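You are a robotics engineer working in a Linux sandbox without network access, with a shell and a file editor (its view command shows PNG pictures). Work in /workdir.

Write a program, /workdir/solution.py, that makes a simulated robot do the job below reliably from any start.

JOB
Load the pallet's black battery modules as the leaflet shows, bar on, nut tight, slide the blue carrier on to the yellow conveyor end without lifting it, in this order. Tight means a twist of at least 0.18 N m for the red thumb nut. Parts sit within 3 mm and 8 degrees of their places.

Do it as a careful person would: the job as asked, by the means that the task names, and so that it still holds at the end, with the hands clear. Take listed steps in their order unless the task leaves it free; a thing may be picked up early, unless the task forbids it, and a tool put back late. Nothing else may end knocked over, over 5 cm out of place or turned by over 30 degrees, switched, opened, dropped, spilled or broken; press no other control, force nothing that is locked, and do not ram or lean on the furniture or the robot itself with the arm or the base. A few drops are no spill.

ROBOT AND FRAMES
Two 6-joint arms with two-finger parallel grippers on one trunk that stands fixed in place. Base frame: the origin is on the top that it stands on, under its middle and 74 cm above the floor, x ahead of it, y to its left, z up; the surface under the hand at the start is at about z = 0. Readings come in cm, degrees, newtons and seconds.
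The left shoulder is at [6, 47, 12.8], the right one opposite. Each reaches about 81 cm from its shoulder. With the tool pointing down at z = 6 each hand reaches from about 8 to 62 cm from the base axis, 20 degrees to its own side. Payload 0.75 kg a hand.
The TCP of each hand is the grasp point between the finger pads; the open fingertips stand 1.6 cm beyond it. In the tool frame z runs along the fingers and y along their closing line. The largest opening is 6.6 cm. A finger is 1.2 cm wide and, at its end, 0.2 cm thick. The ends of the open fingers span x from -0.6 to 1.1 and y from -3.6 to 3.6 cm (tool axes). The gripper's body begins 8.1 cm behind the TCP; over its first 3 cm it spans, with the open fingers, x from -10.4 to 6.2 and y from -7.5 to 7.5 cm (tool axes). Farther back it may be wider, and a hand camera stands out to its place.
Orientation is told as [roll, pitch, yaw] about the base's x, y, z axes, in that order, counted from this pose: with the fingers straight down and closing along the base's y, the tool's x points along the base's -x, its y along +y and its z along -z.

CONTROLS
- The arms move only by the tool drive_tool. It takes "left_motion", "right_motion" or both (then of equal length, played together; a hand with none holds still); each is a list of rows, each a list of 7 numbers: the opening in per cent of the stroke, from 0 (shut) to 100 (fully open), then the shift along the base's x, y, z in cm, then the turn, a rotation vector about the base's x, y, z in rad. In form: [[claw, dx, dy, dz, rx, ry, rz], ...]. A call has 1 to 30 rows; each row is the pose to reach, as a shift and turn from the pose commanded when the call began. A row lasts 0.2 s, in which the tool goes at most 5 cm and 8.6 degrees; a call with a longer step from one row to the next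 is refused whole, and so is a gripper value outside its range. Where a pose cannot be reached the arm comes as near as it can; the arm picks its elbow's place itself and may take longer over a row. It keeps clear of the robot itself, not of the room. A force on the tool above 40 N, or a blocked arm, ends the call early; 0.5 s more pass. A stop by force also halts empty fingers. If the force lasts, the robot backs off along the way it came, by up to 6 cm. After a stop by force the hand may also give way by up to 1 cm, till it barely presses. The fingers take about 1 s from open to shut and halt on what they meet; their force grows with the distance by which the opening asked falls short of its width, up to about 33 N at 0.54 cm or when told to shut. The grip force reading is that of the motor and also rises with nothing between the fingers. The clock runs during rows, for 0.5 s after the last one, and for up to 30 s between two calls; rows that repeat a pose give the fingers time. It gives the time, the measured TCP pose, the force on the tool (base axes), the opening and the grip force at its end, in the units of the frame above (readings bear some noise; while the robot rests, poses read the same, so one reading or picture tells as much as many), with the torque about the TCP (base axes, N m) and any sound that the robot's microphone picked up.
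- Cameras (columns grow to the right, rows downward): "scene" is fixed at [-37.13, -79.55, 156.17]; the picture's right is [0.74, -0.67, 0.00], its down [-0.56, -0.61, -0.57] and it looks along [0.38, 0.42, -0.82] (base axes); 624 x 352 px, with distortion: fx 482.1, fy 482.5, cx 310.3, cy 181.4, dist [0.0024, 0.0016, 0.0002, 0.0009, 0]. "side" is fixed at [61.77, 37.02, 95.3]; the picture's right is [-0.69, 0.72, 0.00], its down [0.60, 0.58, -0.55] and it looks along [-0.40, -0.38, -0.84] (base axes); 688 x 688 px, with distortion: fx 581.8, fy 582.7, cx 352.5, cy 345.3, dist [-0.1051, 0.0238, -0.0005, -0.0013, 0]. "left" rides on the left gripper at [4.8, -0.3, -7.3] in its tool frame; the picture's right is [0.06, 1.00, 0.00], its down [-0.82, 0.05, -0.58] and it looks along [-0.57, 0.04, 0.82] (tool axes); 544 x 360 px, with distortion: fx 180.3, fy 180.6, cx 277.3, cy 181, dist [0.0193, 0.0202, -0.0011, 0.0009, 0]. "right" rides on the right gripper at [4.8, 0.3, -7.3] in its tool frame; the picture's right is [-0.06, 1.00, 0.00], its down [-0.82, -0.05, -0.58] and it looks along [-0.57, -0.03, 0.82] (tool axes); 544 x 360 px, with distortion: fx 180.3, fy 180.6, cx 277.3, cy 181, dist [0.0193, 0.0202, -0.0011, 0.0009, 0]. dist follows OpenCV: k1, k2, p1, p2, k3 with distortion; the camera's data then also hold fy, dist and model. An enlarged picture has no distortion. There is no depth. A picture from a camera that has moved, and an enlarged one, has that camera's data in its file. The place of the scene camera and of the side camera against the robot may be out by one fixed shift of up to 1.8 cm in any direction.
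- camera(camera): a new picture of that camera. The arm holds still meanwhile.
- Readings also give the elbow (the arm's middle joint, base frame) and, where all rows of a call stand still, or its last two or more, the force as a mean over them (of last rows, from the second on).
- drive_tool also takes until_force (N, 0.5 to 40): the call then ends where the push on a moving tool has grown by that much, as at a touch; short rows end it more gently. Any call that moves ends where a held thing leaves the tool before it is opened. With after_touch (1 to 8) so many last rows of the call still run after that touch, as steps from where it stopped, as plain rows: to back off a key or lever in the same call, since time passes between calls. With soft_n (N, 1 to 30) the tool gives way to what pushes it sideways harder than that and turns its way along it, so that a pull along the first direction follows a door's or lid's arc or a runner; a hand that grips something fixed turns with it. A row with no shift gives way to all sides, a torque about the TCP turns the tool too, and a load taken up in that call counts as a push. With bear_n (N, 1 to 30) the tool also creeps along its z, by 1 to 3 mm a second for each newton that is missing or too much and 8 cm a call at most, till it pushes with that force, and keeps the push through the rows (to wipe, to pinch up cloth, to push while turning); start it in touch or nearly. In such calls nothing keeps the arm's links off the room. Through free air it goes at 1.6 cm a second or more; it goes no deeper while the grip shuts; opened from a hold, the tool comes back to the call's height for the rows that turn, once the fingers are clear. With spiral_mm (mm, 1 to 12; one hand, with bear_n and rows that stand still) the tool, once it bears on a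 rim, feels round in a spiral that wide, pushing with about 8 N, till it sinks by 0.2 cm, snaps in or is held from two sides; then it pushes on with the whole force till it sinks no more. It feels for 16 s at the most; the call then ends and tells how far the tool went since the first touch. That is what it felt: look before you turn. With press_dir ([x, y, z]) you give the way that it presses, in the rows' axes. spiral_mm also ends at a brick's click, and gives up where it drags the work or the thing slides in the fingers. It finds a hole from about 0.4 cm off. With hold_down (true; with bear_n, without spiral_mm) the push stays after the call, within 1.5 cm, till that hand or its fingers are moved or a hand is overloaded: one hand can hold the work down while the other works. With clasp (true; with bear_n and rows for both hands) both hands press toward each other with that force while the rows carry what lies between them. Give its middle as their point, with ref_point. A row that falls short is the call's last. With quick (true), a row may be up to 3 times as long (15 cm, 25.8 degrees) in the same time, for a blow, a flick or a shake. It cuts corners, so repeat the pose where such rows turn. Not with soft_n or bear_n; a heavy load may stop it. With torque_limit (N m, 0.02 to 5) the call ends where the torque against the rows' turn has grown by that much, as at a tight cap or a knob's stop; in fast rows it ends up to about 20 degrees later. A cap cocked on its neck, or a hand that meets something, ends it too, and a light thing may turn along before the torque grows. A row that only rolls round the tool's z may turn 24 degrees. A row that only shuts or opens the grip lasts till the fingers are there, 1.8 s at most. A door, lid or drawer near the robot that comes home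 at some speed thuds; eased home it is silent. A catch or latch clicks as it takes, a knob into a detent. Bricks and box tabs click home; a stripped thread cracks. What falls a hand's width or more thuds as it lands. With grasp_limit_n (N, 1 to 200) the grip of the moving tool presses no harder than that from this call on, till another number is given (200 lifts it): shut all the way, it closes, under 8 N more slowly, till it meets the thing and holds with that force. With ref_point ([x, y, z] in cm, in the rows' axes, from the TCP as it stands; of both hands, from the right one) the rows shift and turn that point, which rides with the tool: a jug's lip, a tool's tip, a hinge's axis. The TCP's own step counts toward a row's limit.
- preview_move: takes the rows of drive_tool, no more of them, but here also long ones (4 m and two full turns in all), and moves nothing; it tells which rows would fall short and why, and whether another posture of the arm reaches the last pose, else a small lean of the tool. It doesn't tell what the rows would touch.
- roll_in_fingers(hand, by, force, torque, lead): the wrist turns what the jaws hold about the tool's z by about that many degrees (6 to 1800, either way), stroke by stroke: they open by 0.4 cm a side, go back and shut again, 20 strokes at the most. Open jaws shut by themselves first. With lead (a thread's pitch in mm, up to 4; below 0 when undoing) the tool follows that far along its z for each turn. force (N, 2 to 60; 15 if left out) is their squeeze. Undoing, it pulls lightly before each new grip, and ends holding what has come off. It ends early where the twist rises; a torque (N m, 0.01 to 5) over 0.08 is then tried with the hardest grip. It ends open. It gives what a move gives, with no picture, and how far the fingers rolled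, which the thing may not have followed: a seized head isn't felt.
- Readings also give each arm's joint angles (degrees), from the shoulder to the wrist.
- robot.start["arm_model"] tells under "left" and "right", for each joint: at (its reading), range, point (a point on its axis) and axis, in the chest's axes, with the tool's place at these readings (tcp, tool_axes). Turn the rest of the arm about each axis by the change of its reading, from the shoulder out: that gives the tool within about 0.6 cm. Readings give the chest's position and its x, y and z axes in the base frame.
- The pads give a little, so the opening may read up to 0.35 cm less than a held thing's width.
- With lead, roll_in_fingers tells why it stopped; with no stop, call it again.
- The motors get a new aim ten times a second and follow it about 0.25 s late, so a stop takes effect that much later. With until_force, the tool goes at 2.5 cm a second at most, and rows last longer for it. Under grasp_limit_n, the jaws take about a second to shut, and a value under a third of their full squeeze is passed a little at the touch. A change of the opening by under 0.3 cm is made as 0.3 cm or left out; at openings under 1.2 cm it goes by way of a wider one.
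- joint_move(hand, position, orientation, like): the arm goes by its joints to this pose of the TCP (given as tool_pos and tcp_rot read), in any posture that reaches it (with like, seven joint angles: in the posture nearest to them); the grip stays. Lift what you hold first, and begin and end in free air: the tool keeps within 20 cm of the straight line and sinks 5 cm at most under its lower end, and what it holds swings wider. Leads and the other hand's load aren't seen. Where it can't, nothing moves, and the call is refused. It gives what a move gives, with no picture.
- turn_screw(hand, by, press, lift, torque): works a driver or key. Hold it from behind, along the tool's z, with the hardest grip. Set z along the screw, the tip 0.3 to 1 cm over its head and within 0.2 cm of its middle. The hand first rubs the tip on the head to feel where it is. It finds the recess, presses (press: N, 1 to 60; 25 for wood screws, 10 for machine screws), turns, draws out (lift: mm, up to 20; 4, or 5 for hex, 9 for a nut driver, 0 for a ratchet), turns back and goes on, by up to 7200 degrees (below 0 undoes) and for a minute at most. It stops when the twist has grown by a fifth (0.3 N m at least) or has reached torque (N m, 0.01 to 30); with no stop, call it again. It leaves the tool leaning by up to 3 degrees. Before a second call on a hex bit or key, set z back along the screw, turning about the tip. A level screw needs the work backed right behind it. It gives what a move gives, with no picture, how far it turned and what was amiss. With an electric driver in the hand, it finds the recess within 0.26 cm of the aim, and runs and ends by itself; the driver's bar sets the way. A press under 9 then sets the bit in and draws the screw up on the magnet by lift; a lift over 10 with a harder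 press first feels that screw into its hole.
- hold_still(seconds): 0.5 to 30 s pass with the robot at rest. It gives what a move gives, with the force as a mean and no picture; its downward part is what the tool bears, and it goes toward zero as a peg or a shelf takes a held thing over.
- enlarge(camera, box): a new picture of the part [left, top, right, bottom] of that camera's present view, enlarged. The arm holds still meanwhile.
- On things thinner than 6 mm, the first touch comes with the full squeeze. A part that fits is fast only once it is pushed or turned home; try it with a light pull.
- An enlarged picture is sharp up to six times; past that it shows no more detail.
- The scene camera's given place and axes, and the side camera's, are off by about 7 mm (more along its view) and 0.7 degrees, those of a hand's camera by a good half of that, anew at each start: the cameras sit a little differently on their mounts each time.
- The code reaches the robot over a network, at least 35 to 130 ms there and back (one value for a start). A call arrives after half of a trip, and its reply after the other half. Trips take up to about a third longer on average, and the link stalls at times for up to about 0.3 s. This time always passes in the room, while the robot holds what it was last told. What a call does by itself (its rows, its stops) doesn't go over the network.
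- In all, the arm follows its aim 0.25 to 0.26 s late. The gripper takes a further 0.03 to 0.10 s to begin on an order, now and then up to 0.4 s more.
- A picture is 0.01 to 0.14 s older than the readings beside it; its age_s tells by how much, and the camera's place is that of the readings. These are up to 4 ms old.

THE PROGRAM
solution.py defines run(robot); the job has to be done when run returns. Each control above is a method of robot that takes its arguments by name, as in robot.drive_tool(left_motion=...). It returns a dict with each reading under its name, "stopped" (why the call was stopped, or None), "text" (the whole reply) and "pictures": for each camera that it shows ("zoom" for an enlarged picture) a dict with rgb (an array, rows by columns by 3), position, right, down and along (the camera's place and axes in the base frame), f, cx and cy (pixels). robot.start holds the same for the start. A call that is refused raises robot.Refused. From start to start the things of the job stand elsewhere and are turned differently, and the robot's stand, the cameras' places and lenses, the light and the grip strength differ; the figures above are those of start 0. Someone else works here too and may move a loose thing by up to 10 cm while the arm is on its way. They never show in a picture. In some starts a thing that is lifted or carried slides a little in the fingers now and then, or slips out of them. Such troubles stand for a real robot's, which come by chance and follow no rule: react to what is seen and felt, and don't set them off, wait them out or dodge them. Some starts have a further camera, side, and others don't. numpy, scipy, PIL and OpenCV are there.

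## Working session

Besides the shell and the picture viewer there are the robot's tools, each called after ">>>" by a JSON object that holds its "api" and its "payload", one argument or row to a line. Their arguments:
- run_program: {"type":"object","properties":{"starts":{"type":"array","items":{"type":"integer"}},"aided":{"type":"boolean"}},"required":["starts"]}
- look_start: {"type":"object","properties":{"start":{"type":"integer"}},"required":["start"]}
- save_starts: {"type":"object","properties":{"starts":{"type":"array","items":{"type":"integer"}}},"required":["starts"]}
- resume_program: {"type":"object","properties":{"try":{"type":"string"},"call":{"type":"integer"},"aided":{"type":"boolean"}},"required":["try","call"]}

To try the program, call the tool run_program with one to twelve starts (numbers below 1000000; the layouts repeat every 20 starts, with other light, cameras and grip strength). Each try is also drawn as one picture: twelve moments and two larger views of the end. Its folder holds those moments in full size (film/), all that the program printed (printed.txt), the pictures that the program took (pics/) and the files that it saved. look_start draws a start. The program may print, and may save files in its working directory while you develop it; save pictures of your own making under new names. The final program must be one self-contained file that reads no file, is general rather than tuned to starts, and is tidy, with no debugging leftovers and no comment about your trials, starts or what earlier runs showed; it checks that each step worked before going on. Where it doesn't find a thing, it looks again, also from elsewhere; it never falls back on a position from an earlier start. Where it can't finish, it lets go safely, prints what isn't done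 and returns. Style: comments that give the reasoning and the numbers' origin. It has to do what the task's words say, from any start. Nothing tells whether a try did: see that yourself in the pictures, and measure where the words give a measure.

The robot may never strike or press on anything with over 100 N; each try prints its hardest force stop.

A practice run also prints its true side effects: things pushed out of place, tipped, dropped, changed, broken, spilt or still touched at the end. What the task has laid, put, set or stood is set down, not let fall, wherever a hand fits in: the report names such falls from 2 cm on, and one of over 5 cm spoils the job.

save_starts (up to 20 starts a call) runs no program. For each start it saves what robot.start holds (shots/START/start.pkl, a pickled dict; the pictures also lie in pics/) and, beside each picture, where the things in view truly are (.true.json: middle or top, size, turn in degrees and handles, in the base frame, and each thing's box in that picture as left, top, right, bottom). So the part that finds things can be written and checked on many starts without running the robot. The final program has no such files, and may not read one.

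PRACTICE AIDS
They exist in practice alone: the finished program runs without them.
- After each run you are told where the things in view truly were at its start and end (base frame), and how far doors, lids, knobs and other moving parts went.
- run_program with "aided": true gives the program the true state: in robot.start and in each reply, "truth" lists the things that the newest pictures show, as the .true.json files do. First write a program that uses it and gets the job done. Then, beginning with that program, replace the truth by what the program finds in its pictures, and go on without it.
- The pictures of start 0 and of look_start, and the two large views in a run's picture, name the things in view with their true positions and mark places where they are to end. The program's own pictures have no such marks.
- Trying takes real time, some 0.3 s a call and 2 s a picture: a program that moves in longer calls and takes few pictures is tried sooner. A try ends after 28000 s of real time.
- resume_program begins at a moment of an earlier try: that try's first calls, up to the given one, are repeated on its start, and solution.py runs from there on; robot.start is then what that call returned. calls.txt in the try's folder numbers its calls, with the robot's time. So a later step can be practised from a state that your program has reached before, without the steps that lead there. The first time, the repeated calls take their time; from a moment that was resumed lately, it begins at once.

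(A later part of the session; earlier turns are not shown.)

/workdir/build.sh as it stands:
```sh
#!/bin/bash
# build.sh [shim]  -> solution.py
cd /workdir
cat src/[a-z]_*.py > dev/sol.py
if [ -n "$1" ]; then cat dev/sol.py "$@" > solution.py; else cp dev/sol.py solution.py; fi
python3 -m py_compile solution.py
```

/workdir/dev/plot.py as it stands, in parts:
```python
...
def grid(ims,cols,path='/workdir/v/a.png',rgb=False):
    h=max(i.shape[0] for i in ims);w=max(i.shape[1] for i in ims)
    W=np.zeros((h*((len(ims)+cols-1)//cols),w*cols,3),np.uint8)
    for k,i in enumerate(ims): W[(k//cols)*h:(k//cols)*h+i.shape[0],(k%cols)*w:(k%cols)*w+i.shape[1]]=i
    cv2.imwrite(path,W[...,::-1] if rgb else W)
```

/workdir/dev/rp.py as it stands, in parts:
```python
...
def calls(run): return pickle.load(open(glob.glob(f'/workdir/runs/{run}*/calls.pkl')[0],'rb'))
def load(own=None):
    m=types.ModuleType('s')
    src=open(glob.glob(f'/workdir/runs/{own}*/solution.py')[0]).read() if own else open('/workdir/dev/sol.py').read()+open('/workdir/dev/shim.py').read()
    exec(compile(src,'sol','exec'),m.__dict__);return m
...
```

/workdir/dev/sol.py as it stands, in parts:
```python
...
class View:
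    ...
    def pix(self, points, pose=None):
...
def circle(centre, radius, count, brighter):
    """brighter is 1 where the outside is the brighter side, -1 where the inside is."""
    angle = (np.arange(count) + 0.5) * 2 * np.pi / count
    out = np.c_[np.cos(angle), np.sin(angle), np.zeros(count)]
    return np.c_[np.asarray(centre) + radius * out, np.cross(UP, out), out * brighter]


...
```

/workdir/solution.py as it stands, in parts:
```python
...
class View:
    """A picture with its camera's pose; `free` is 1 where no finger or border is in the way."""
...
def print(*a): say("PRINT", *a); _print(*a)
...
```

```bash
cd /workdir && cat src/g_job.py
```

```text
# ---------------------------------------------------------------------------------------------
# The job

class Job(Handler):
    TWIST = 0.26            # N m: well over the 0.18 asked for; the pads slip at about 0.33
    STROKE_END = 150        # degrees: the wrist turns from minus this to plus this, of its 175

    def insert_module(self, pocket, arm, seat):
        """Aim the module's foot at the pocket, both seen in one picture, and press it home."""
        self.carry(arm, seat)
        for _ in range(3):
            tool = arm.holding(seat)
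            if not arm.may_reach(tool) or self.room(self.module, tool, self.pillars(seat)) < 0:
                raise Mishap("it sits askew in the fingers")
            arm.move(arm.holding(raised(seat, POCKET_DEPTH + self.HOVER)), speed=3)
            view = self.see_held(arm, at(seat, circle(-UP * SEAT_Z, 7, 8, 1)[:, :3]))
            carrier = self.see_carrier(view, [(arm.pose @ arm.in_hand, MODULE_R, MODULE_H)])
            if carrier is None:
                raise Mishap("its pocket isn't where it was")
            seat = self.seat(pocket, carrier)
            foot = at(arm.in_hand, -UP * MODULE_H)
            arm.settle(arm.holding(raised(seat, POCKET_DEPTH + 0.6)), foot, 0.12)
            arm.press(arm.holding(seat), 7)
            self.see_held(arm)
            # On the rim it would stand 1.4 cm or more too high.
            if abs((arm.pose @ arm.in_hand)[2, 3] - seat[2, 3]) < 0.5:
                self.let_go(arm)
                self.loaded.append(pocket)
                return
        raise Mishap("it won't go into its pocket")

    def check_module(self, pocket, view):
        """Strike a module off unless this view, or one from elsewhere, shows it seated."""
        part, seat = self.module, self.seat(pocket)
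        others = (self.look_down(self.nearer(seat)[0], seat @ frame(place=step), 8)
                  for step in ((0, 0, 0), (-3, 5, 0)))
        for view in chain([view], others):
            for seen in part.spot(view, seat, 1.5, part.STANDING)[:1]:
                if norm(gap(seat, seen)[:3]) < 0.6 and abs(heading(inv(seat) @ seen)) < 6:
                    return
        self.loaded.remove(pocket)
        self.search(part, seat)

    def load_modules(self):
        """Fill the pockets, then look at all of them; what is amiss is taken and put in again."""
        for _ in range(3):
            for pocket, (x, y) in enumerate(POCKETS):
                if pocket not in self.loaded:
                    self.fetch(self.module, (x, y, SEAT_Z), partial(self.insert_module, pocket))
            view, self.module.loose = self.find_again(), []
            for pocket in range(len(POCKETS)):
                self.check_module(pocket, view)
            if len(self.loaded) == len(POCKETS):
                return
        raise Trouble("the modules don't all sit as the leaflet shows")

    def aim_at_stud(self, arm, place, aside, aheads):
        """Hold the part beside and ahead of the stud, to see that; gives the place, corrected."""
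        on_carrier = inv(self.carrier) @ place
        forward = about_z(heading(arm.holding(place)))[:, 0]
        for ahead in aheads:
            self.carry(arm, frame(place=ahead * forward + (aside, 0, 0)) @ place)
            if self.see_stud(arm):
                return self.carrier @ on_carrier
        raise Mishap("the stud isn't where it was")

    def lay_bar(self, arm, place):
        """The hole clears the stud by 2.5 mm a side; then the post's chamfer leads it home."""
        over = STUD_TOP - SEAT_Z
        for force in (9, 13, 17):
            place = self.aim_at_stud(arm, place, -5.2, (0.5, -0.7, 2.0))
            arm.move(arm.holding(raised(place, over + self.HOVER)), speed=2)
            arm.settle(arm.holding(raised(place, over + 0.7)), arm.in_hand[:3, 3], 0.12)
            arm.press(arm.holding(place), force)
            self.see_held(arm)
            # On the chamfer it would lie 0.65 cm or more too high.
            if abs((arm.pose @ arm.in_hand)[2, 3] - place[2, 3]) < 0.35:
                self.let_go(arm)
                return
        raise Mishap("it won't go over the post")

    def fit_bar(self):
        self.fetch(self.bar, (0, 0, SEAT_Z + BAR_T), self.lay_bar)

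    def start_nut(self, arm, place):
        """Slip the nut over the stud as far as its thread, and screw it down."""
        for force in (6, 8, 10):
            place = self.aim_at_stud(arm, place, 0, (1.8, 3.0, 4.2))
            arm.move(arm.holding(raised(place, 0.8)), speed=1.5)
            arm.settle(arm.holding(raised(place, 0.45)), at(arm.in_hand, -UP * NUT_H), 0.05)
            arm.press(arm.holding(raised(place, -NUT_FREE)), force)
            self.see_held(arm)
            nut = arm.pose @ arm.in_hand
            if nut[2, 3] < place[2, 3] - NUT_FREE / 2 and apart(nut, place) < 0.4:
                try:
                    return self.tighten(arm, nut)
                finally:
                    arm.grip(self.nut.opening)
                    arm.move(raised(arm.pose, 4), speed=2.5)
                    arm.roll(-arm.wrist)
        raise Mishap("it won't go over the stud")

    def see_nut(self, arm, nut):
        """The nut on the stud, seen between the open fingers, or else from higher up."""
        for _ in range(3):
            view = arm.look(at(nut, circle(UP * 0, 2.4, 8, 1)[:, :3]))
            seen = self.nut.spot(view, levelled(nut), 1.6, self.nut.STANDING,
                                 scales=(0.92, 1, 1.08))
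            if seen:
                return levelled(seen[0])
            arm.move(raised(arm.pose, 1.5))
        raise Mishap("it isn't on the stud")

    def pull_tight(self, arm, friction):
        """Turn the seated nut on in small steps; gives the greatest twist beyond the friction."""
        best, readings = 0, [0]
        while best < self.TWIST and len(readings) < 14 and arm.wrist < 168:
            arm.roll(5)                     # the twist grows by about 0.01 N m a degree
            readings.append(arm.twist - friction)
            best = max(best, np.mean(readings[-2:]))    # two readings halve the noise
            if readings[-1] < best - 0.1:
                break                       # the pads have slipped over a lobe
        return best

    def tighten(self, arm, nut):
        """Run the held nut down by strokes of the wrist, each centred anew, and pull it tight."""
        part, friction, pulls = self.nut, [0.05], []
        seated = RIM_Z + CLAMPED_Z
        for _ in range(18):                 # its 8 mm of M8 thread take 8 strokes
            low = nut[2, 3] < seated + 0.45
            if arm.roll(self.STROKE_END - arm.wrist, torque_limit=0.12):
                friction.append(arm.twist)
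            elif low:
                pulls.append(self.pull_tight(arm, np.median(friction)))
            else:
                arm.roll(-40)               # it binds far above the bar: ease it, and go on
            arm.move(arm.pose, pressing=True)
            arm.grip(part.opening)
            arm.move(raised(arm.pose, 1))   # so that the fingertips don't sweep the bar round
            # A weak grip slips short of the twist aimed at; then twice 0.19 N m has to do.
            if pulls and (pulls[-1] > self.TWIST - 0.04 or sum(pull > 0.19 for pull in pulls) > 1):
                if self.see_nut(arm, nut)[2, 3] > seated + 0.35:
                    break
                print(f"The nut is down on the bar, and tight with {max(pulls):.2f} N m.")
                return
            arm.roll(-self.STROKE_END - arm.wrist)
            nut = self.see_nut(arm, nut)
            tool = frame(tool_axes(heading(arm.pose)), nut[:3, 3] + UP * (TIP_Z - part.depths[0]))
            arm.settle(tool, within=0.13)
            arm.grip(part.width - SQUEEZE)
            # Until the thread has caught, the nut has to be pushed on to it; then the hand only
            # follows it, by the 1 mm that a stroke takes it down.
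            if nut[2, 3] > seated + 0.6:
                arm.press(arm.pose, 5)
            else:
                arm.move(raised(arm.pose, -0.1), pressing=True)
        raise Trouble("the nut doesn't come tight on the bar")

    def fit_nut(self):
        self.fetch(self.nut, (0, 0, STUD_TOP + NUT_H), self.start_nut)

    def find_end(self, arm):
        """The carrier's place at the yellow stop, looked for down the conveyor."""
        for along in (-2.5, -1.7, -3.3):
            middle = self.carrier @ frame(place=(0, along * PLATE[1], STOP_Z - RIM_Z))
            view = self.look_down(arm, middle, 22)
            for _, outline in blobs(view, middle[:3, 3], 28, is_yellow)[:3]:
                x, y = ((outline - middle[:2, 3]) @ middle[:2, :2]).T
                # Only the stop lies between the rails. Its back is the edge that nothing mirrors.
                across = y[abs(x) < 5]
                back = across[across < across.min(initial=99) + 0.6]
                if len(back) > 25 and view.shows(at(middle, [(0, back.min() - 1, 0)])).all():
                    ahead = back.mean() + STOP_T + PLATE[1]
                    return middle @ frame(place=(0, ahead, RIM_Z - STOP_Z))
        raise Trouble("the yellow end isn't to be seen")

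    def follow_nut(self, arm):
        """Find the clamped carrier from above, by the nut on its axis."""
        for along in (0, -10, 10):
            top = self.carrier @ frame(place=(0, along, CLAMPED_Z))
            seen = self.nut.spot(self.look_down(arm, top, 11), top, 11, self.nut.STANDING)
            if seen:
                self.carrier = frame(self.carrier[:3, :3], (*seen[0][:2, 3], RIM_Z))
                return
        raise Trouble("the loaded carrier isn't to be seen")

    def walk(self, arm, end):
        """Hold the carrier by its bar and walk it up to the stop, at the height where it stands."""
        # Across the bar between the two leading pairs of modules, the fingertips just above them.
        grip = frame(tool_axes(90), (0, (POCKETS[0][1] + POCKETS[1][1]) / 2, SEAT_Z + 0.25 + TIP_Z))
        arm.opening = STROKE
        self.go(arm, raised(self.carrier @ grip, 3))
        nut = self.see_nut(arm, raised(self.carrier, CLAMPED_Z))
        tool = frame(self.carrier[:3, :3], nut[:3, 3] - UP * CLAMPED_Z) @ grip
        arm.move(raised(tool, 1.3), tool, speed=1.5)
        arm.settle(tool, within=0.15)
        arm.grip(BAR_W - SQUEEZE)
        if not arm.holds(BAR_W):
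            raise Mishap("the fingers missed the bar")
        in_hand = inv(arm.pose) @ frame(end[:3, :3], (*nut[:2, 3], RIM_Z))
        # 5 cm a second; the last cm at half that, and 0.8 cm of the soft joints' give more.
        for short, speed in (1.0, 1.0), (-0.8, 0.4):
            goal = end @ frame(place=(0, short, -0.1))
            arm.move(goal @ inv(in_hand), speed=speed, pressing=True)
        self.carrier = frame(end[:3, :3], (*(arm.pose @ in_hand)[:2, 3], RIM_Z))

    def send_off(self):
        arm = self.right
        end = self.find_end(arm)
        for _ in range(5):
            self.follow_nut(arm)
            if at(inv(end), self.carrier[:3, 3])[1] < 0.4:
                print("The carrier stands on the yellow end, against the stop.")
                return
            try:
                self.walk(arm, end)
            except Mishap as mishap:
                print(f"The carrier: {mishap}.")
            arm.grip(STROKE)
            arm.move(raised(arm.pose, 3), speed=1.5)
        raise Trouble("the carrier doesn't stay at the stop")

    def withdraw(self):
        """Set down what a hand still holds, and take both hands clear."""
        for arm in self.arms:
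            if arm.held:
                self.put_aside(arm)
        for arm in self.arms:
            arm.grip(max(arm.opening, min(arm.width + 0.9, STROKE)))
            self.park(arm)


def run(robot):
    job = Job(robot)
    steps = [("finding the carrier", job.get_ready), ("loading the modules", job.load_modules),
             ("putting the bar on", job.fit_bar), ("tightening the nut", job.fit_nut),
             ("sliding the carrier", job.send_off)]
    for number, (_, step) in enumerate(steps):
        try:
            step()
        except (Trouble, Mishap, robot.Refused) as trouble:
            print(f"Stopped: {trouble}. Not done: {', '.join(name for name, _ in steps[number:])}.")
            break
    try:
        job.withdraw()
    except (Mishap, robot.Refused) as trouble:
        print(f"The hands couldn't be taken clear: {trouble}.")
```

```bash
cd /workdir && cat dev/stray.py dev/exp_drop.py dev/rp.py dev/shim.py dev/ed.py dev/mkresume.py
```

```text
from rp import *
import time
m=load()
globals().update({k:v for k,v in vars(m).items() if not k.startswith('_') and k not in('print','grid','calls','load','run')})
def states():
    for f in sorted(glob.glob('/workdir/runs/03*/drops.pkl')):
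        r=f.split('/')[-2];start,C=calls(r);D=pickle.load(open(f,'rb'))
        for k,d in enumerate(D):
            views=[];truth={}
            for n,pose,free,th in d['views']:
                v=View(list(C[n-1][2]['pictures'].values())[0],pose);v.free=free.astype(np.float32);views.append(v)
                for t in th:
                    if all(norm(np.array(t['centre'])-c)>1.5 for c in truth): truth[tuple(t['centre'])]=t['tilt']
            yield f'{r[4:]}/{k}',views,d,truth

R,HALF=2.26,4.2
ALONG=np.r_[np.tile(np.linspace(-.8,.8,5),2),np.repeat([-1,1],5)][:,None]
ROUND=np.radians(np.r_[np.repeat([-90,90],5),np.tile(np.linspace(-60,60,5),2)])[:,None]
def contrast(views,middles,axes,blur):
    total,count=0,0
    for view in views:
        sight=view.pose[:3,3]-middles
        ahead=(sight*axes).sum(1,keepdims=True)
        toward=unit(sight-ahead*axes)[:,None]
        a=axes[:,None]
        out=np.cos(ROUND)*toward*np.sign(HALF-ALONG*ahead[:,None])+np.sin(ROUND)*np.cross(toward,a)
        pix=[view.pix(middles[:,None]+ALONG*(HALF+s)*a+(R+s)*out) for s in(-blur,blur)]
        inside,outside=(sample(view.value,p) for p in pix)
        free=sample(view.free,pix[0])*sample(view.free,pix[1])
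        step=np.clip((outside-inside)/0.6,-1,1)*np.clip((view.level-0.25-inside)/0.4,0,1)
        total=total+(step*free).sum(1);count=count+free.sum(1)
    return total/(count+15)
def refine(views,middle,axis,rng=np.random.default_rng(0)):
    for blur in(0.7,0.6,0.5,0.4,0.3,0.25,0.2,0.15,.15):
        M=middle+rng.normal(0,blur,(300,3))*(.7,.7,1.4);A=unit(axis+rng.normal(0,blur/4,(300,3)))
        best=np.argsort(-contrast(views,M,A,blur))[:10]
        middle,axis=M[best].mean(0),unit(A[best].mean(0))
    return contrast(views,middle[None],axis[None],0.25)[0],middle,axis
def prep(views,known):
    for v in views:
        v.value=np.log(cv2.GaussianBlur(v.rgb.max(axis=2),(0,0),1)+10);v.level=np.percentile(v.value,70)
        for top in known: v.cover(at(top,np.vstack([circle(UP*z,2.3,12,1)[:,:3] for z in(0,-8.6)])))
def locate(views,place):
    G=np.mgrid[-22:23,-24:25,2.3:13].reshape(3,-1).T+(*place[:2,3],0)
    dark,seen=0,0
    for v in views:
        p=v.pix(G[:,None]);free=sample(v.free,p)[:,0]
        dark=dark+free*np.clip((v.level-0.25-sample(cv2.erode(v.value,np.ones((9,9))),p)[:,0])/.4,0,1);seen=seen+free
    G=G[(dark>0.6*seen)&(seen>1.5)]
    if not len(G): return [],0
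    dirs=np.array([about_z(yaw)@(0,np.cos(p),np.sin(p)) for p in np.radians([0,22,45,67,90]) for yaw in np.arange(0,180 if p==0 else 360,20/np.cos(p))])
    S=np.array([contrast(views,G,np.tile(a,(len(G),1)),0.7) for a in dirs])
    best,which=S.max(0),S.argmax(0)
    out=[];tried=[]
    for i in np.argsort(-best):
        if best[i]<0.25 or len(tried)>=8: break
        if all(norm(G[i]-t)>3 for t in tried):
            tried.append(G[i]);out.append((best[i],*refine(views,G[i],dirs[which[i]])))
    res=[]
    for o in sorted(out,key=lambda o:-o[1]):
        if all(norm(o[2]-r[2])>4 for r in res): res.append(o)
    return res,len(G)
if __name__=='__main__':
    for name,views,d,truth in states():
        t0=time.time();prep(views,d['loose']);res,n=locate(views,d['place'])
        unknown={c:t for c,t in truth.items() if all(norm(at(l,-UP*4.3)-c)>1 for l in d['loose']) and norm(np.array(c[:2])-d['place'][:2,3])<20}
        print(name,n,f'{time.time()-t0:.1f}s',unknown)
        for coarse,s,c,a in res:
            if s<0.2: continue
            t=min(truth,key=lambda t:norm(c-t))
            print(f'     {coarse:.2f} {s:.2f}',c.round(1),f'tilt {np.degrees(np.arccos(abs(a[2]))):.0f}','| err',(c-t).round(1),truth[t],'FALSE'*int(norm(c-t)>2))

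# ---- experiment: drop modules on the way, and take pictures of how they come to rest
RNG = np.random.default_rng()
def slip_hook(arm, lo=0.5):
    """The next drive_tool of this arm lets go on the way."""
    rec = arm.robot
    def drive_tool(**k):
        del rec.drive_tool
        key = arm.side + "_motion"; rows = [list(r) for r in k[key]]
        d = np.array([np.hypot(r[1], r[2]) for r in rows])
        want = RNG.uniform(lo, 1.0) * d.max()
        n = max(int(np.argmax(d >= want)), 4)
        rows = rows[:n + 1]
        for r in rows[-3:]: r[0] = 100
        rec.drive_tool(**{key: rows})
        rep = dict(rec.drive_tool(**{key: [[100 * arm.opening / STROKE, 0, 0, 0, 0, 0, 0]]}))
        rep["stopped"] = "the held thing left the tool (experiment)"
        say("SLIP at row", n, "of", len(k[key]))
        return rep
    rec.drive_tool = drive_tool
def _run(robot):
    job = Job(robot); job.get_ready(); part = job.module
    job.survey(part); data = []; done = []
    def truth(): return [t for t in TRUTH if "module" in t["name"]]
    for pocket in range(RNG.integers(0, 3)):
        job.fetch(part, (*POCKETS[pocket], SEAT_Z), partial(job.insert_module, pocket))
    for k in range(16):
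        try:
            if not part.loose: job.survey(part)
            target = job.carrier @ frame(place=(*POCKETS[RNG.integers(2, 8)], SEAT_Z))
            arm, source, goal, (grip, turned) = job.choose(part, target)
            if not job.take(arm, part, source, grip): continue
            if goal is not target and RNG.random() < 0.6:
                job.set_down(arm, turned); continue
            slip_hook(arm)
            job.carry(arm, turned)
        except Mishap as e:
            say("mishap", e)
            if "drive_tool" in vars(robot): del robot.drive_tool
            if arm.held: job.put_aside(arm); continue
            arm.grip(part.opening)
            place = frame(place=arm.pose[:3, 3]); views = []
            for step in [(0, 0), (-11, 0), (11, 0), (0, -15), (0, 15)]:
                middle = frame(place=(*at(place, (*step, 0))[:2], part.tops[0]))
                v = job.look_down(job.nearer(middle)[0], middle, 15)
                job.note(part, v, middle, 16)
                views.append((len(CALLS), v.pose, v.free.astype(np.uint8), truth()))
            odd = {tuple(t["centre"]): t["tilt"] for v in views for t in v[3]
                   if t["tilt"] > 3 or min(abs(t["centre"][2] - z) for z in (4.3, 8.3, 9.7)) > 0.15}
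            close = []
            for c in odd:
                if any(norm(np.array(c) - d) < 1 for d in done): continue
                done.append(c); four = []
                guess = np.array([*(c[:2] + RNG.normal(0, 1.5, 2)), 7])
                for turn in (0, 180, 90, 270):
                    middle = frame(about_z(turn), guess) @ frame(place=(0, 12, 0))
                    v = job.look_down(job.nearer(frame(place=guess))[0], middle, 20)
                    four.append((len(CALLS), v.pose, v.free.astype(np.uint8), truth()))
                close.append((c, guess, four))
            data.append(dict(place=place, views=views, loose=list(part.loose) + [job.seat(p) for p in job.loaded], carrier=job.carrier, close=close))
            print(k, arm.side, place[:3, 3], {c: odd[c] for c, _, _ in close})
            pickle.dump(data, open("drops.pkl", "wb"))
            if len(data) >= 6: break
        except Trouble as e:
            print(e); break
"""Replay a recorded run through the current code (with the shim). from rp import *"""
import pickle,sys,glob,types,cv2,numpy as np
sys.path.insert(0,'/workdir/dev')
from plot import grid
class End(BaseException): pass
def calls(run): return pickle.load(open(glob.glob(f'/workdir/runs/{run}*/calls.pkl')[0],'rb'))
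def load(own=None):
    m=types.ModuleType('s')
    src=open(glob.glob(f'/workdir/runs/{own}*/solution.py')[0]).read() if own else open('/workdir/dev/sol.py').read()+open('/workdir/dev/shim.py').read()
    exec(compile(src,'sol','exec'),m.__dict__);return m
def replay(run,stop=10**9,own=False,m=None):
    start,C=calls(run);m=m or load(run if own else None)
    class Refused(Exception): pass
    class Fake:
        def __init__(s): s.start,s.Refused,s.k=start,Refused,0
        def __getattr__(s,name):
            def call(**k):
                if s.k>=min(len(C),stop): raise End
                n,_,rep=C[s.k]
                if n!=name: print('diverged at',s.k,n,name); raise End
                s.k+=1
                if isinstance(rep,str): raise Refused(rep)
                return rep
            return call
    J=m.Job.__init__
    def init(s,*a): m.JOB=s;J(s,*a)
    m.Job.__init__=init
    try: m.run(Fake(),save=False)
    except End: pass
    return m
def pic(C,n):
    return np.asarray(list(C[n-1][2]['pictures'].values())[0]['rgb'])
def draw(m,v,pose,E,gamma=.7,col=(255,0,0),im=None):
    if im is None: im=(255*(v.rgb/255)**gamma*(0.7+0.3*v.free[...,None])).astype(np.uint8).copy()
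    if pose is not None:
        for p in v.pix(m.at(pose,E[:,:3])): cv2.circle(im,(int(p[0]*16),int(p[1]*16)),10,col,-1,cv2.LINE_AA,4)
    return im
def show(m,ns,cols=3,gamma=.7,k=0):
    ims=[]
    for n in ns:
        V=[x for x in m.VIEWS if x[0]==n];im=None
        groups={}
        for _,v,f,E in V: groups.setdefault(round(float(np.abs(E[:,:2]).max())),[]).append((v,f,E))
        for g,col in zip(groups.values(),[(255,0,0),(0,255,0),(255,255,0),(255,0,255)]*3):
            v,f,E=max(g,key=lambda x:x[1].count);im=draw(m,v,f.pose,E,gamma,col,im)
        cv2.putText(im,str(n),(5,20),0,.6,(255,255,0),2);ims.append(im)
    grid(ims,cols,rgb=True)


# ======================= DEV SHIM =======================
import pickle, traceback, functools
np.set_printoptions(precision=2, suppress=True, linewidth=200)
LOG, CALLS, TRUTH, VIEWS = [], [], [], []
def say(*a): LOG.append(f"[{len(CALLS):3d}] " + " ".join(str(x) for x in a))
def P(p): return "None" if p is None else f"{p[:3,3]} h{heading(p):.1f} t{tilt(p):.1f}"
def true(name, near):
    c = [t for t in TRUTH if name in t["name"]]
    if not c: return ""
    t = min(c, key=lambda t: norm(np.array(t["centre"]) - near))
    return f"| err {near - np.array(t['centre'])} trueyaw {t['yaw']+90:.0f} tilt {t['tilt']}"
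class Rec:
    def __init__(s, robot):
        s.r, s.start, s.Refused = robot, robot.start, robot.Refused
    def __getattr__(s, name):
        def call(**k):
            try: rep = getattr(s.r, name)(**k)
            except s.Refused as e:
                CALLS.append((name, k, str(e))); say("REFUSED", name, e); raise
            CALLS.append((name, k, dict(rep)))
            th = rep.get("truth")
            if th is not None and rep.get("pictures"): TRUTH[:] = th
            if rep.get("stopped"): say("STOPPED", name, rep["stopped"])
            txt = rep.get("text", "")
            for ln in txt.split("\n"):
                if False and not ln.startswith(("left_", "right_", "chest", "truth", "t:")) or "sound" in ln.lower() or "heard" in ln.lower(): say("   text:", ln[:300])
            return rep
        return call
def wrap(cls, name, fmt):
    if not hasattr(cls, name): return
    f = getattr(cls, name)
    @functools.wraps(f)
    def g(s, *a, **k):
        FITS.clear()
        r = f(s, *a, **k)
        try:
            m = fmt(s, r, *a, **k)
            if m: say(name, m)
        except Exception as e: say(name, "fmt error", repr(e))
        return r
    setattr(cls, name, g)
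FITS = []
_track = track
def track(view, expected, cov, edges, *a, **k):
    f = _track(view, expected, cov, edges, *a, **k); FITS.append(f); KEEP and VIEWS.append((len(CALLS), view, f, edges)); return f
def FS(): return " ".join(f"{f.count}/{f.share:.2f}" for f in FITS[:8])
def mv(s, r, *w, **k):
    e = gap(w[-1], s.pose)
    return f"{s.side[0]} t={s.reply['t']:.0f} to {P(w[-1])} err {e[:3]} {np.degrees(norm(e[3:])):.1f}deg F{np.array(s.reply[s.side+'_ft_force'])} w{s.width}"
wrap(Arm, "move", mv)
wrap(Arm, "roll", lambda s, r, d, **k: f"{d:.0f} t={s.reply['t']:.0f} wrist {s.wrist:.0f} F{np.array(s.reply[s.side+'_ft_force'])} T{s.reply[s.side+'_torque'][2]} w{s.width}")
wrap(Arm, "renew_command", lambda s, r: f"{s.side[0]} unsure {s.unsure} slack {np.degrees(s.slack)}")
wrap(Arm, "grip", lambda s, r, o, **k: f"{s.side[0]} {o:.1f} -> {s.width} f{s.reply[s.side+'_finger_force']}")
wrap(Cell, "sight_carrier", lambda s, r, arm, *a: FS() + " " + (P(arm.pose @ arm.mount @ r[2]) if r else "None"))
wrap(Cell, "sight_fingers", lambda s, r, arm: f"{r[0]:.2f} {gap(np.eye(4), arm.told_mount @ r[1])}")
wrap(Cell, "get_ready", lambda s, r: P(s.carrier) + true("carrier", s.carrier[:3,3] + (0,0,3.3)) + "".join(f"\n   {np.degrees(a.offset)} {gap(a.told_mount, a.mount)[:3]} {np.degrees(gap(a.told_mount, a.mount)[3:])}" for a in s.arms))
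wrap(Cell, "see_carrier", lambda s, r, *a, **k: FS() + " " + P(r) + (true("carrier", r[:3,3] + (0,0,3.3)) if r is not None else ""))
NAMES = {"fallen module": "module", "module": "module", "bar": "hold-down bar", "nut": "nut"}
def tr(part, m): return true(NAMES[part.name], at(m, (0, 0, -part.height / 2 * (part.name != "fallen module"))))
wrap(Handler, "note", lambda s, r, part, *a, **k: part.name + " " + FS() + "".join("\n        " + P(m) + tr(part, m) for m in r))
_sh = Handler.see_held
def see_held(s, arm, *a, **k):
    ih = arm.in_hand; FITS.clear()
    v = _sh(s, arm, *a, **k)
    g = gap(ih, arm.in_hand); p = arm.pose @ arm.in_hand
    say("see_held", arm.held.name, FS(), "None" if ih is arm.in_hand else P(p) + f" inhand {arm.in_hand[:3,3]} d{g[:3]} {np.degrees(g[3:]).round(1)}", tr(arm.held, p))
    return v
Handler.see_held = see_held
wrap(Cell, "see_stud", lambda s, r, *a, **k: FS() + f" {r} " + P(s.carrier) + true("carrier", s.carrier[:3,3] + (0,0,3.3)))
wrap(Cell, "find_again", lambda s, r, *a, **k: FS() + " " + P(s.carrier) + true("carrier", s.carrier[:3,3] + (0,0,3.3)))
wrap(Job, "follow_nut", lambda s, r, *a, **k: FS() + " " + P(s.carrier) + true("carrier", s.carrier[:3,3] + (0,0,3.3)))
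wrap(Job, "see_nut", lambda s, r, *a, **k: FS() + " " + P(r) + tr(s.nut, r))
wrap(Fallen, "brass", lambda s, r, *a: f"{r:.2f}")
wrap(Handler, "stand_up", lambda s, r, *a: str(r))
wrap(Job, "find_end", lambda s, r, *a, **k: FS() + " " + P(r))
wrap(Job, "check_module", lambda s, r, p, v: FS() + f" {p} {p in s.loaded}")
_print = print
def print(*a): say("PRINT", *a); _print(*a)
_run = run
KEEP = True
def run(robot, save=True):
    global KEEP; KEEP = not save
    try: _run(Rec(robot))
    except Exception: say(traceback.format_exc()); print(traceback.format_exc()[-900:])
    if save:
        open("log.txt", "w").write("\n".join(LOG) + "\n")
        pickle.dump((dict(robot.start), CALLS), open("calls.pkl", "wb"))
def sub(f,a,b,c=1):
    f='/workdir/'+f
    s=open(f).read(); assert s.count(a)>=1,(f,a); open(f,'w').write(s.replace(a,b) if c==0 else s.replace(a,b,c))
def between(f,a,b,new):
    f='/workdir/'+f
    s=open(f).read(); i=s.index(a); j=s.index(b,i) if b else len(s); open(f,'w').write(s[:i]+new+s[j:])
"""mkresume.py run step|call [next]: dev/state.py lets solution.py go on from the start of Job.<step> (or own call number) in that run."""
import sys,copy,base64,zlib; sys.path.insert(0,'/workdir/dev')
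from rp import *
run,step=sys.argv[1:3]
m=load(run); snap={}
def plain(o,skip): return {k:copy.deepcopy(v) for k,v in vars(o).items() if k not in skip}
def take(s):
    snap.update(call=len(m.CALLS),arms=[plain(a,('robot','whole','reply')) for a in s.arms],
        job=plain(s,('robot','arms','left','right','module','bar','nut','fallen')),loose=[p.loose for p in (s.module,s.bar,s.nut)])
if step.isdigit():
    replay(run,m=m,stop=int(step)); take(m.JOB); step=sys.argv[3]
else:
    def g(s,*a): take(s); raise End
    setattr(m.Job,step,g); replay(run,m=m)
if hasattr(m,'SNAP'): snap['start']=m.SNAP['start']; snap['call']+=m.SNAP['call']
else:
    st=calls(run)[0]
    snap['start']={k:v for k,v in st.items() if k not in('pictures','truth','text')}
    snap['start']['pictures']={n:{k:(v if k!='rgb' else np.asarray(v).shape) for k,v in p.items()} for n,p in st['pictures'].items()}
blob=base64.b64encode(zlib.compress(pickle.dumps(snap))).decode()
open('/workdir/dev/state.py','w').write(f'''

import base64, zlib
SNAP = pickle.loads(zlib.decompress(base64.b64decode({blob!r})))
_init = Job.__init__
def init(s, robot):
    now = robot.start
    st = dict(SNAP["start"]); st["pictures"] = {{n: dict(p, rgb=np.zeros(p["rgb"])) for n, p in st["pictures"].items()}}
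    robot.start = st
    _init(s, robot)
    for arm, d in zip(s.arms, SNAP["arms"]):
        vars(arm).update(d)
        if "t" in now: arm.reply = now
    vars(s).update(SNAP["job"])
    for p, l in zip((s.module, s.bar, s.nut), SNAP["loose"]): p.loose = l
Job.__init__ = init
for name in ("get_ready", "load_modules", "fit_bar", "fit_nut", "send_off"):
    if name == {step!r}: break
    setattr(Job, name, lambda s: None)
''')
print('resume at call',snap['call'])
```

```bash
cd /workdir && ./build.sh && wc -l solution.py && cd dev && cat plot.py && cat > close_show.py <<'EOF'
from rp import *
m=load()
globals().update({k:v for k,v in vars(m).items() if not k.startswith('_') and k not in('print','grid','calls','load','run')})
def closes():
    for f in sorted(glob.glob('/workdir/runs/032*/drops.pkl')):
        r=f.split('/')[-2];start,C=calls(r);D=pickle.load(open(f,'rb'))
        for k,d in enumerate(D):
            for c,guess,four in d['close']:
                views=[]
                for n,pose,free,th in four:
                    v=View(list(C[n-1][2]['pictures'].values())[0],pose);v.free=free.astype(np.float32);views.append(v)
                ts=[t for _,_,_,th in four for t in th if norm(np.array(t['centre'])-c)<1.5]
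                yield f'{r[4:]}/{k}',views,d,np.array(c),guess,(ts[-1] if ts else None)
if __name__=='__main__':
    for name,views,d,c,guess,t in closes():
        print(name,c,guess.round(1),t and {k:t[k] for k in t if k in('centre','tilt','yaw','size')})
EOF
OMP_NUM_THREADS=1 python3 close_show.py
```

```text
1718 solution.py
import numpy as np,cv2
def panel(series,title='',w=260,h=190,line=False):
    im=np.full((h,w,3),255,np.uint8)
    X=np.concatenate([np.asarray(s[0],float) for s in series]);Y=np.concatenate([np.asarray(s[1],float) for s in series])
    x0,x1,y0,y1=np.nanmin(X),np.nanmax(X)+1e-9,np.nanmin(Y),np.nanmax(Y)+1e-9
    f=lambda x,y:(int(10+(x-x0)/(x1-x0)*(w-20)),int(h-15-(y-y0)/(y1-y0)*(h-35)))
    cv2.line(im,f(x0,0),f(x1,0),(200,200,200));cv2.line(im,f(0,y0),f(0,y1),(200,200,200))
    for s,c in zip(series,[(200,0,0),(0,0,220),(0,150,0),(0,0,0),(200,0,200),(0,170,170)]):
        P=[f(x,y) for x,y in zip(*s) if np.isfinite(x+y)]
        for p in P: cv2.circle(im,p,1,c,-1)
        if line: cv2.polylines(im,[np.array(P)],False,c)
    cv2.putText(im,f'{title} y[{y0:.2f},{y1:.2f}]',(2,12),0,.4,(0,0,0));cv2.putText(im,f'x[{x0:.2f},{x1:.2f}]',(2,h-2),0,.4,(0,0,0))
    cv2.rectangle(im,(0,0),(w-1,h-1),(0,0,0));return im
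def grid(ims,cols,path='/workdir/v/a.png',rgb=False):
    h=max(i.shape[0] for i in ims);w=max(i.shape[1] for i in ims)
    W=np.zeros((h*((len(ims)+cols-1)//cols),w*cols,3),np.uint8)
    for k,i in enumerate(ims): W[(k//cols)*h:(k//cols)*h+i.shape[0],(k%cols)*w:(k%cols)*w+i.shape[1]]=i
    cv2.imwrite(path,W[...,::-1] if rgb else W)
start119/0 [38.  17.   7.5] [37.4 17.4  7. ] {'centre': [38.0, 17.0, 7.5], 'size': [4.6, 4.6, 8.6], 'yaw': 90.0, 'tilt': 109}
start119/1 [11.7 24.4  2.3] [13.7 23.4  7. ] {'centre': [11.7, 24.4, 2.3], 'size': [4.6, 4.6, 8.6], 'yaw': -179.0, 'tilt': 90}
start119/2 [33.7 17.4  7.5] [34.2 19.2  7. ] {'centre': [33.7, 17.4, 7.5], 'size': [4.6, 4.6, 8.6], 'yaw': 103.0, 'tilt': 109}
start119/3 [16.9 -7.   2.3] [17.2 -8.   7. ] {'centre': [16.9, -7.0, 2.3], 'size': [4.6, 4.6, 8.6], 'yaw': -17.0, 'tilt': 90}
start119/5 [31.7 11.9  7.8] [31.2 12.5  7. ] {'centre': [31.7, 11.9, 7.8], 'size': [4.6, 4.6, 8.6], 'yaw': 85.0, 'tilt': 115}
start119/5 [40.6 21.9  6.3] [39.4 21.3  7. ] {'centre': [40.6, 21.9, 6.3], 'size': [4.6, 4.6, 8.6], 'yaw': -148.0, 'tilt': 90}
start120/1 [28.4  5.8  7.6] [29.   6.7  7. ] {'centre': [28.4, 5.8, 7.6], 'size': [4.6, 4.6, 8.6], 'yaw': -152.0, 'tilt': 68}
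start120/3 [21.2 16.5  2.3] [22.2 18.3  7. ] {'centre': [21.2, 16.5, 2.3], 'size': [4.6, 4.6, 8.6], 'yaw': 39.0, 'tilt': 90}
start120/3 [27.3  5.7  7.6] [28.6  6.6  7. ] {'centre': [27.3, 5.7, 7.6], 'size': [4.6, 4.6, 8.6], 'yaw': -110.0, 'tilt': 57}
start122/1 [ 14.5 -12.1   2.3] [ 12.8 -12.2   7. ] {'centre': [14.5, -12.1, 2.3], 'size': [4.6, 4.6, 8.6], 'yaw': 49.0, 'tilt': 90}
start122/2 [25.4 12.6  6.3] [24.3 10.8  7. ] {'centre': [25.4, 12.6, 6.3], 'size': [4.6, 4.6, 8.6], 'yaw': 16.0, 'tilt': 90}
start123/0 [24.6  2.2  9.3] [26.9  1.5  7. ] {'centre': [24.6, 2.2, 9.3], 'size': [4.6, 4.6, 8.6], 'yaw': 102.0, 'tilt': 90}
start125/2 [24.   8.6  6.3] [25.1  7.5  7. ] {'centre': [24.0, 8.6, 6.3], 'size': [4.6, 4.6, 8.6], 'yaw': 1.0, 'tilt': 90}
start125/4 [ 16.2 -12.9   2.3] [ 15.2 -11.5   7. ] {'centre': [16.2, -12.9, 2.3], 'size': [4.6, 4.6, 8.6], 'yaw': -42.0, 'tilt': 90}
```

```bash
cd /workdir/dev && cat > cs2.py <<'EOF'
from close_show import *
ims=[]
sel=[0,6,8,11]
for i,(name,views,d,c,guess,t) in enumerate(closes()):
    if i not in sel: continue
    for v in views:
        im=(255*(v.rgb/255)**.7*(0.7+0.3*v.free[...,None])).astype(np.uint8).copy()
        p=v.pix(c[None])[0];cv2.circle(im,(int(p[0]),int(p[1])),3,(255,0,0),-1)
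        cv2.putText(im,name,(5,20),0,.6,(255,255,0),2);ims.append(cv2.resize(im,None,fx=.75,fy=.75,interpolation=cv2.INTER_AREA))
print(views[0].rgb.shape)
grid(ims,4,rgb=True)
EOF
OMP_NUM_THREADS=1 python3 cs2.py
```

```text
(358, 544, 3)
```

View /workdir/v/a.png

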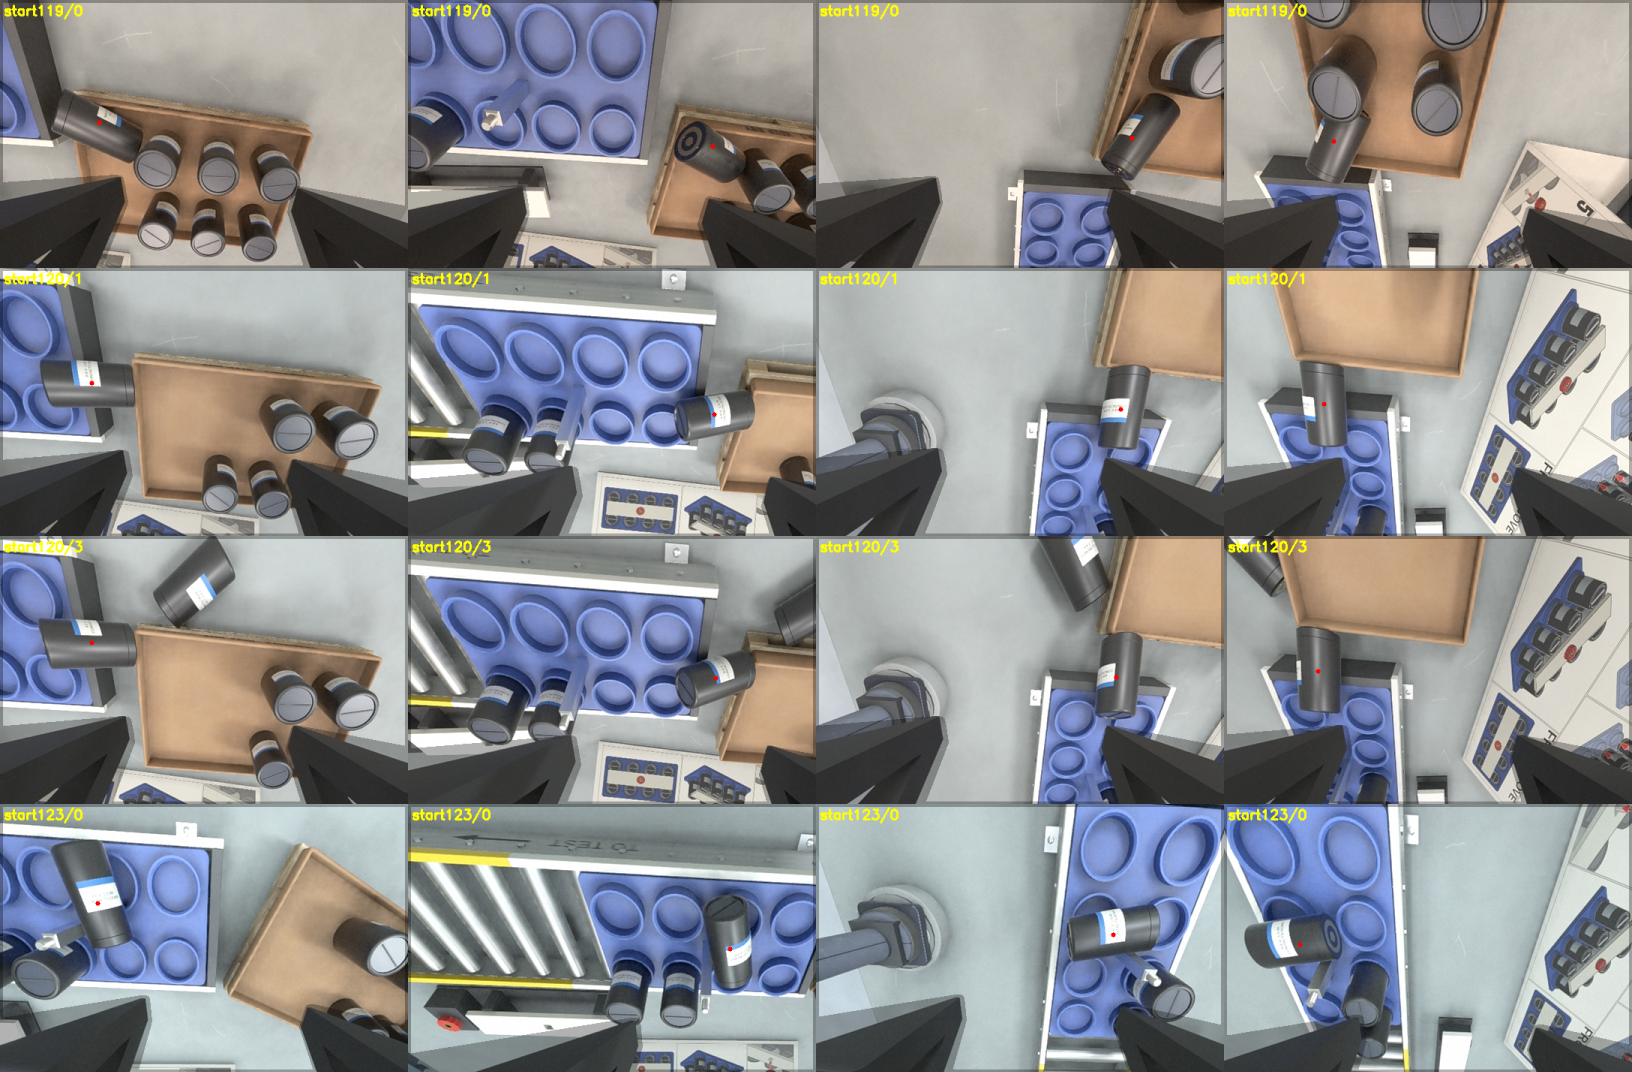

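```bash
cd /workdir/dev && cat > cs3.py <<'EOF'
from close_show import *
def darkness(v):
    rgb=cv2.GaussianBlur(v.rgb,(0,0),1)
    f=2.5*rgb.max(axis=2)-1.5*rgb.min(axis=2)
    level=np.percentile(f[v.free>0],60)
    return np.clip((0.55-f/level)/0.2,0,1).astype(np.float32)
if __name__=='__main__':
    ims=[]
    sel=[0,5,6,9,11,12]
    for i,(name,views,d,c,guess,t) in enumerate(closes()):
        if i not in sel: continue
        for v in views:
            im=np.repeat((255*(1-darkness(v))*(0.7+0.3*v.free))[...,None],3,2).astype(np.uint8).copy()
            p=v.pix(c[None])[0];cv2.circle(im,(int(p[0]),int(p[1])),3,(255,0,0),-1)
            cv2.putText(im,name,(5,20),0,.6,(255,0,0),2);ims.append(cv2.resize(im,None,fx=.6,fy=.6,interpolation=cv2.INTER_AREA))
    grid(ims,4,rgb=True)
EOF
OMP_NUM_THREADS=1 python3 cs3.py
```

```text
(no output)
```

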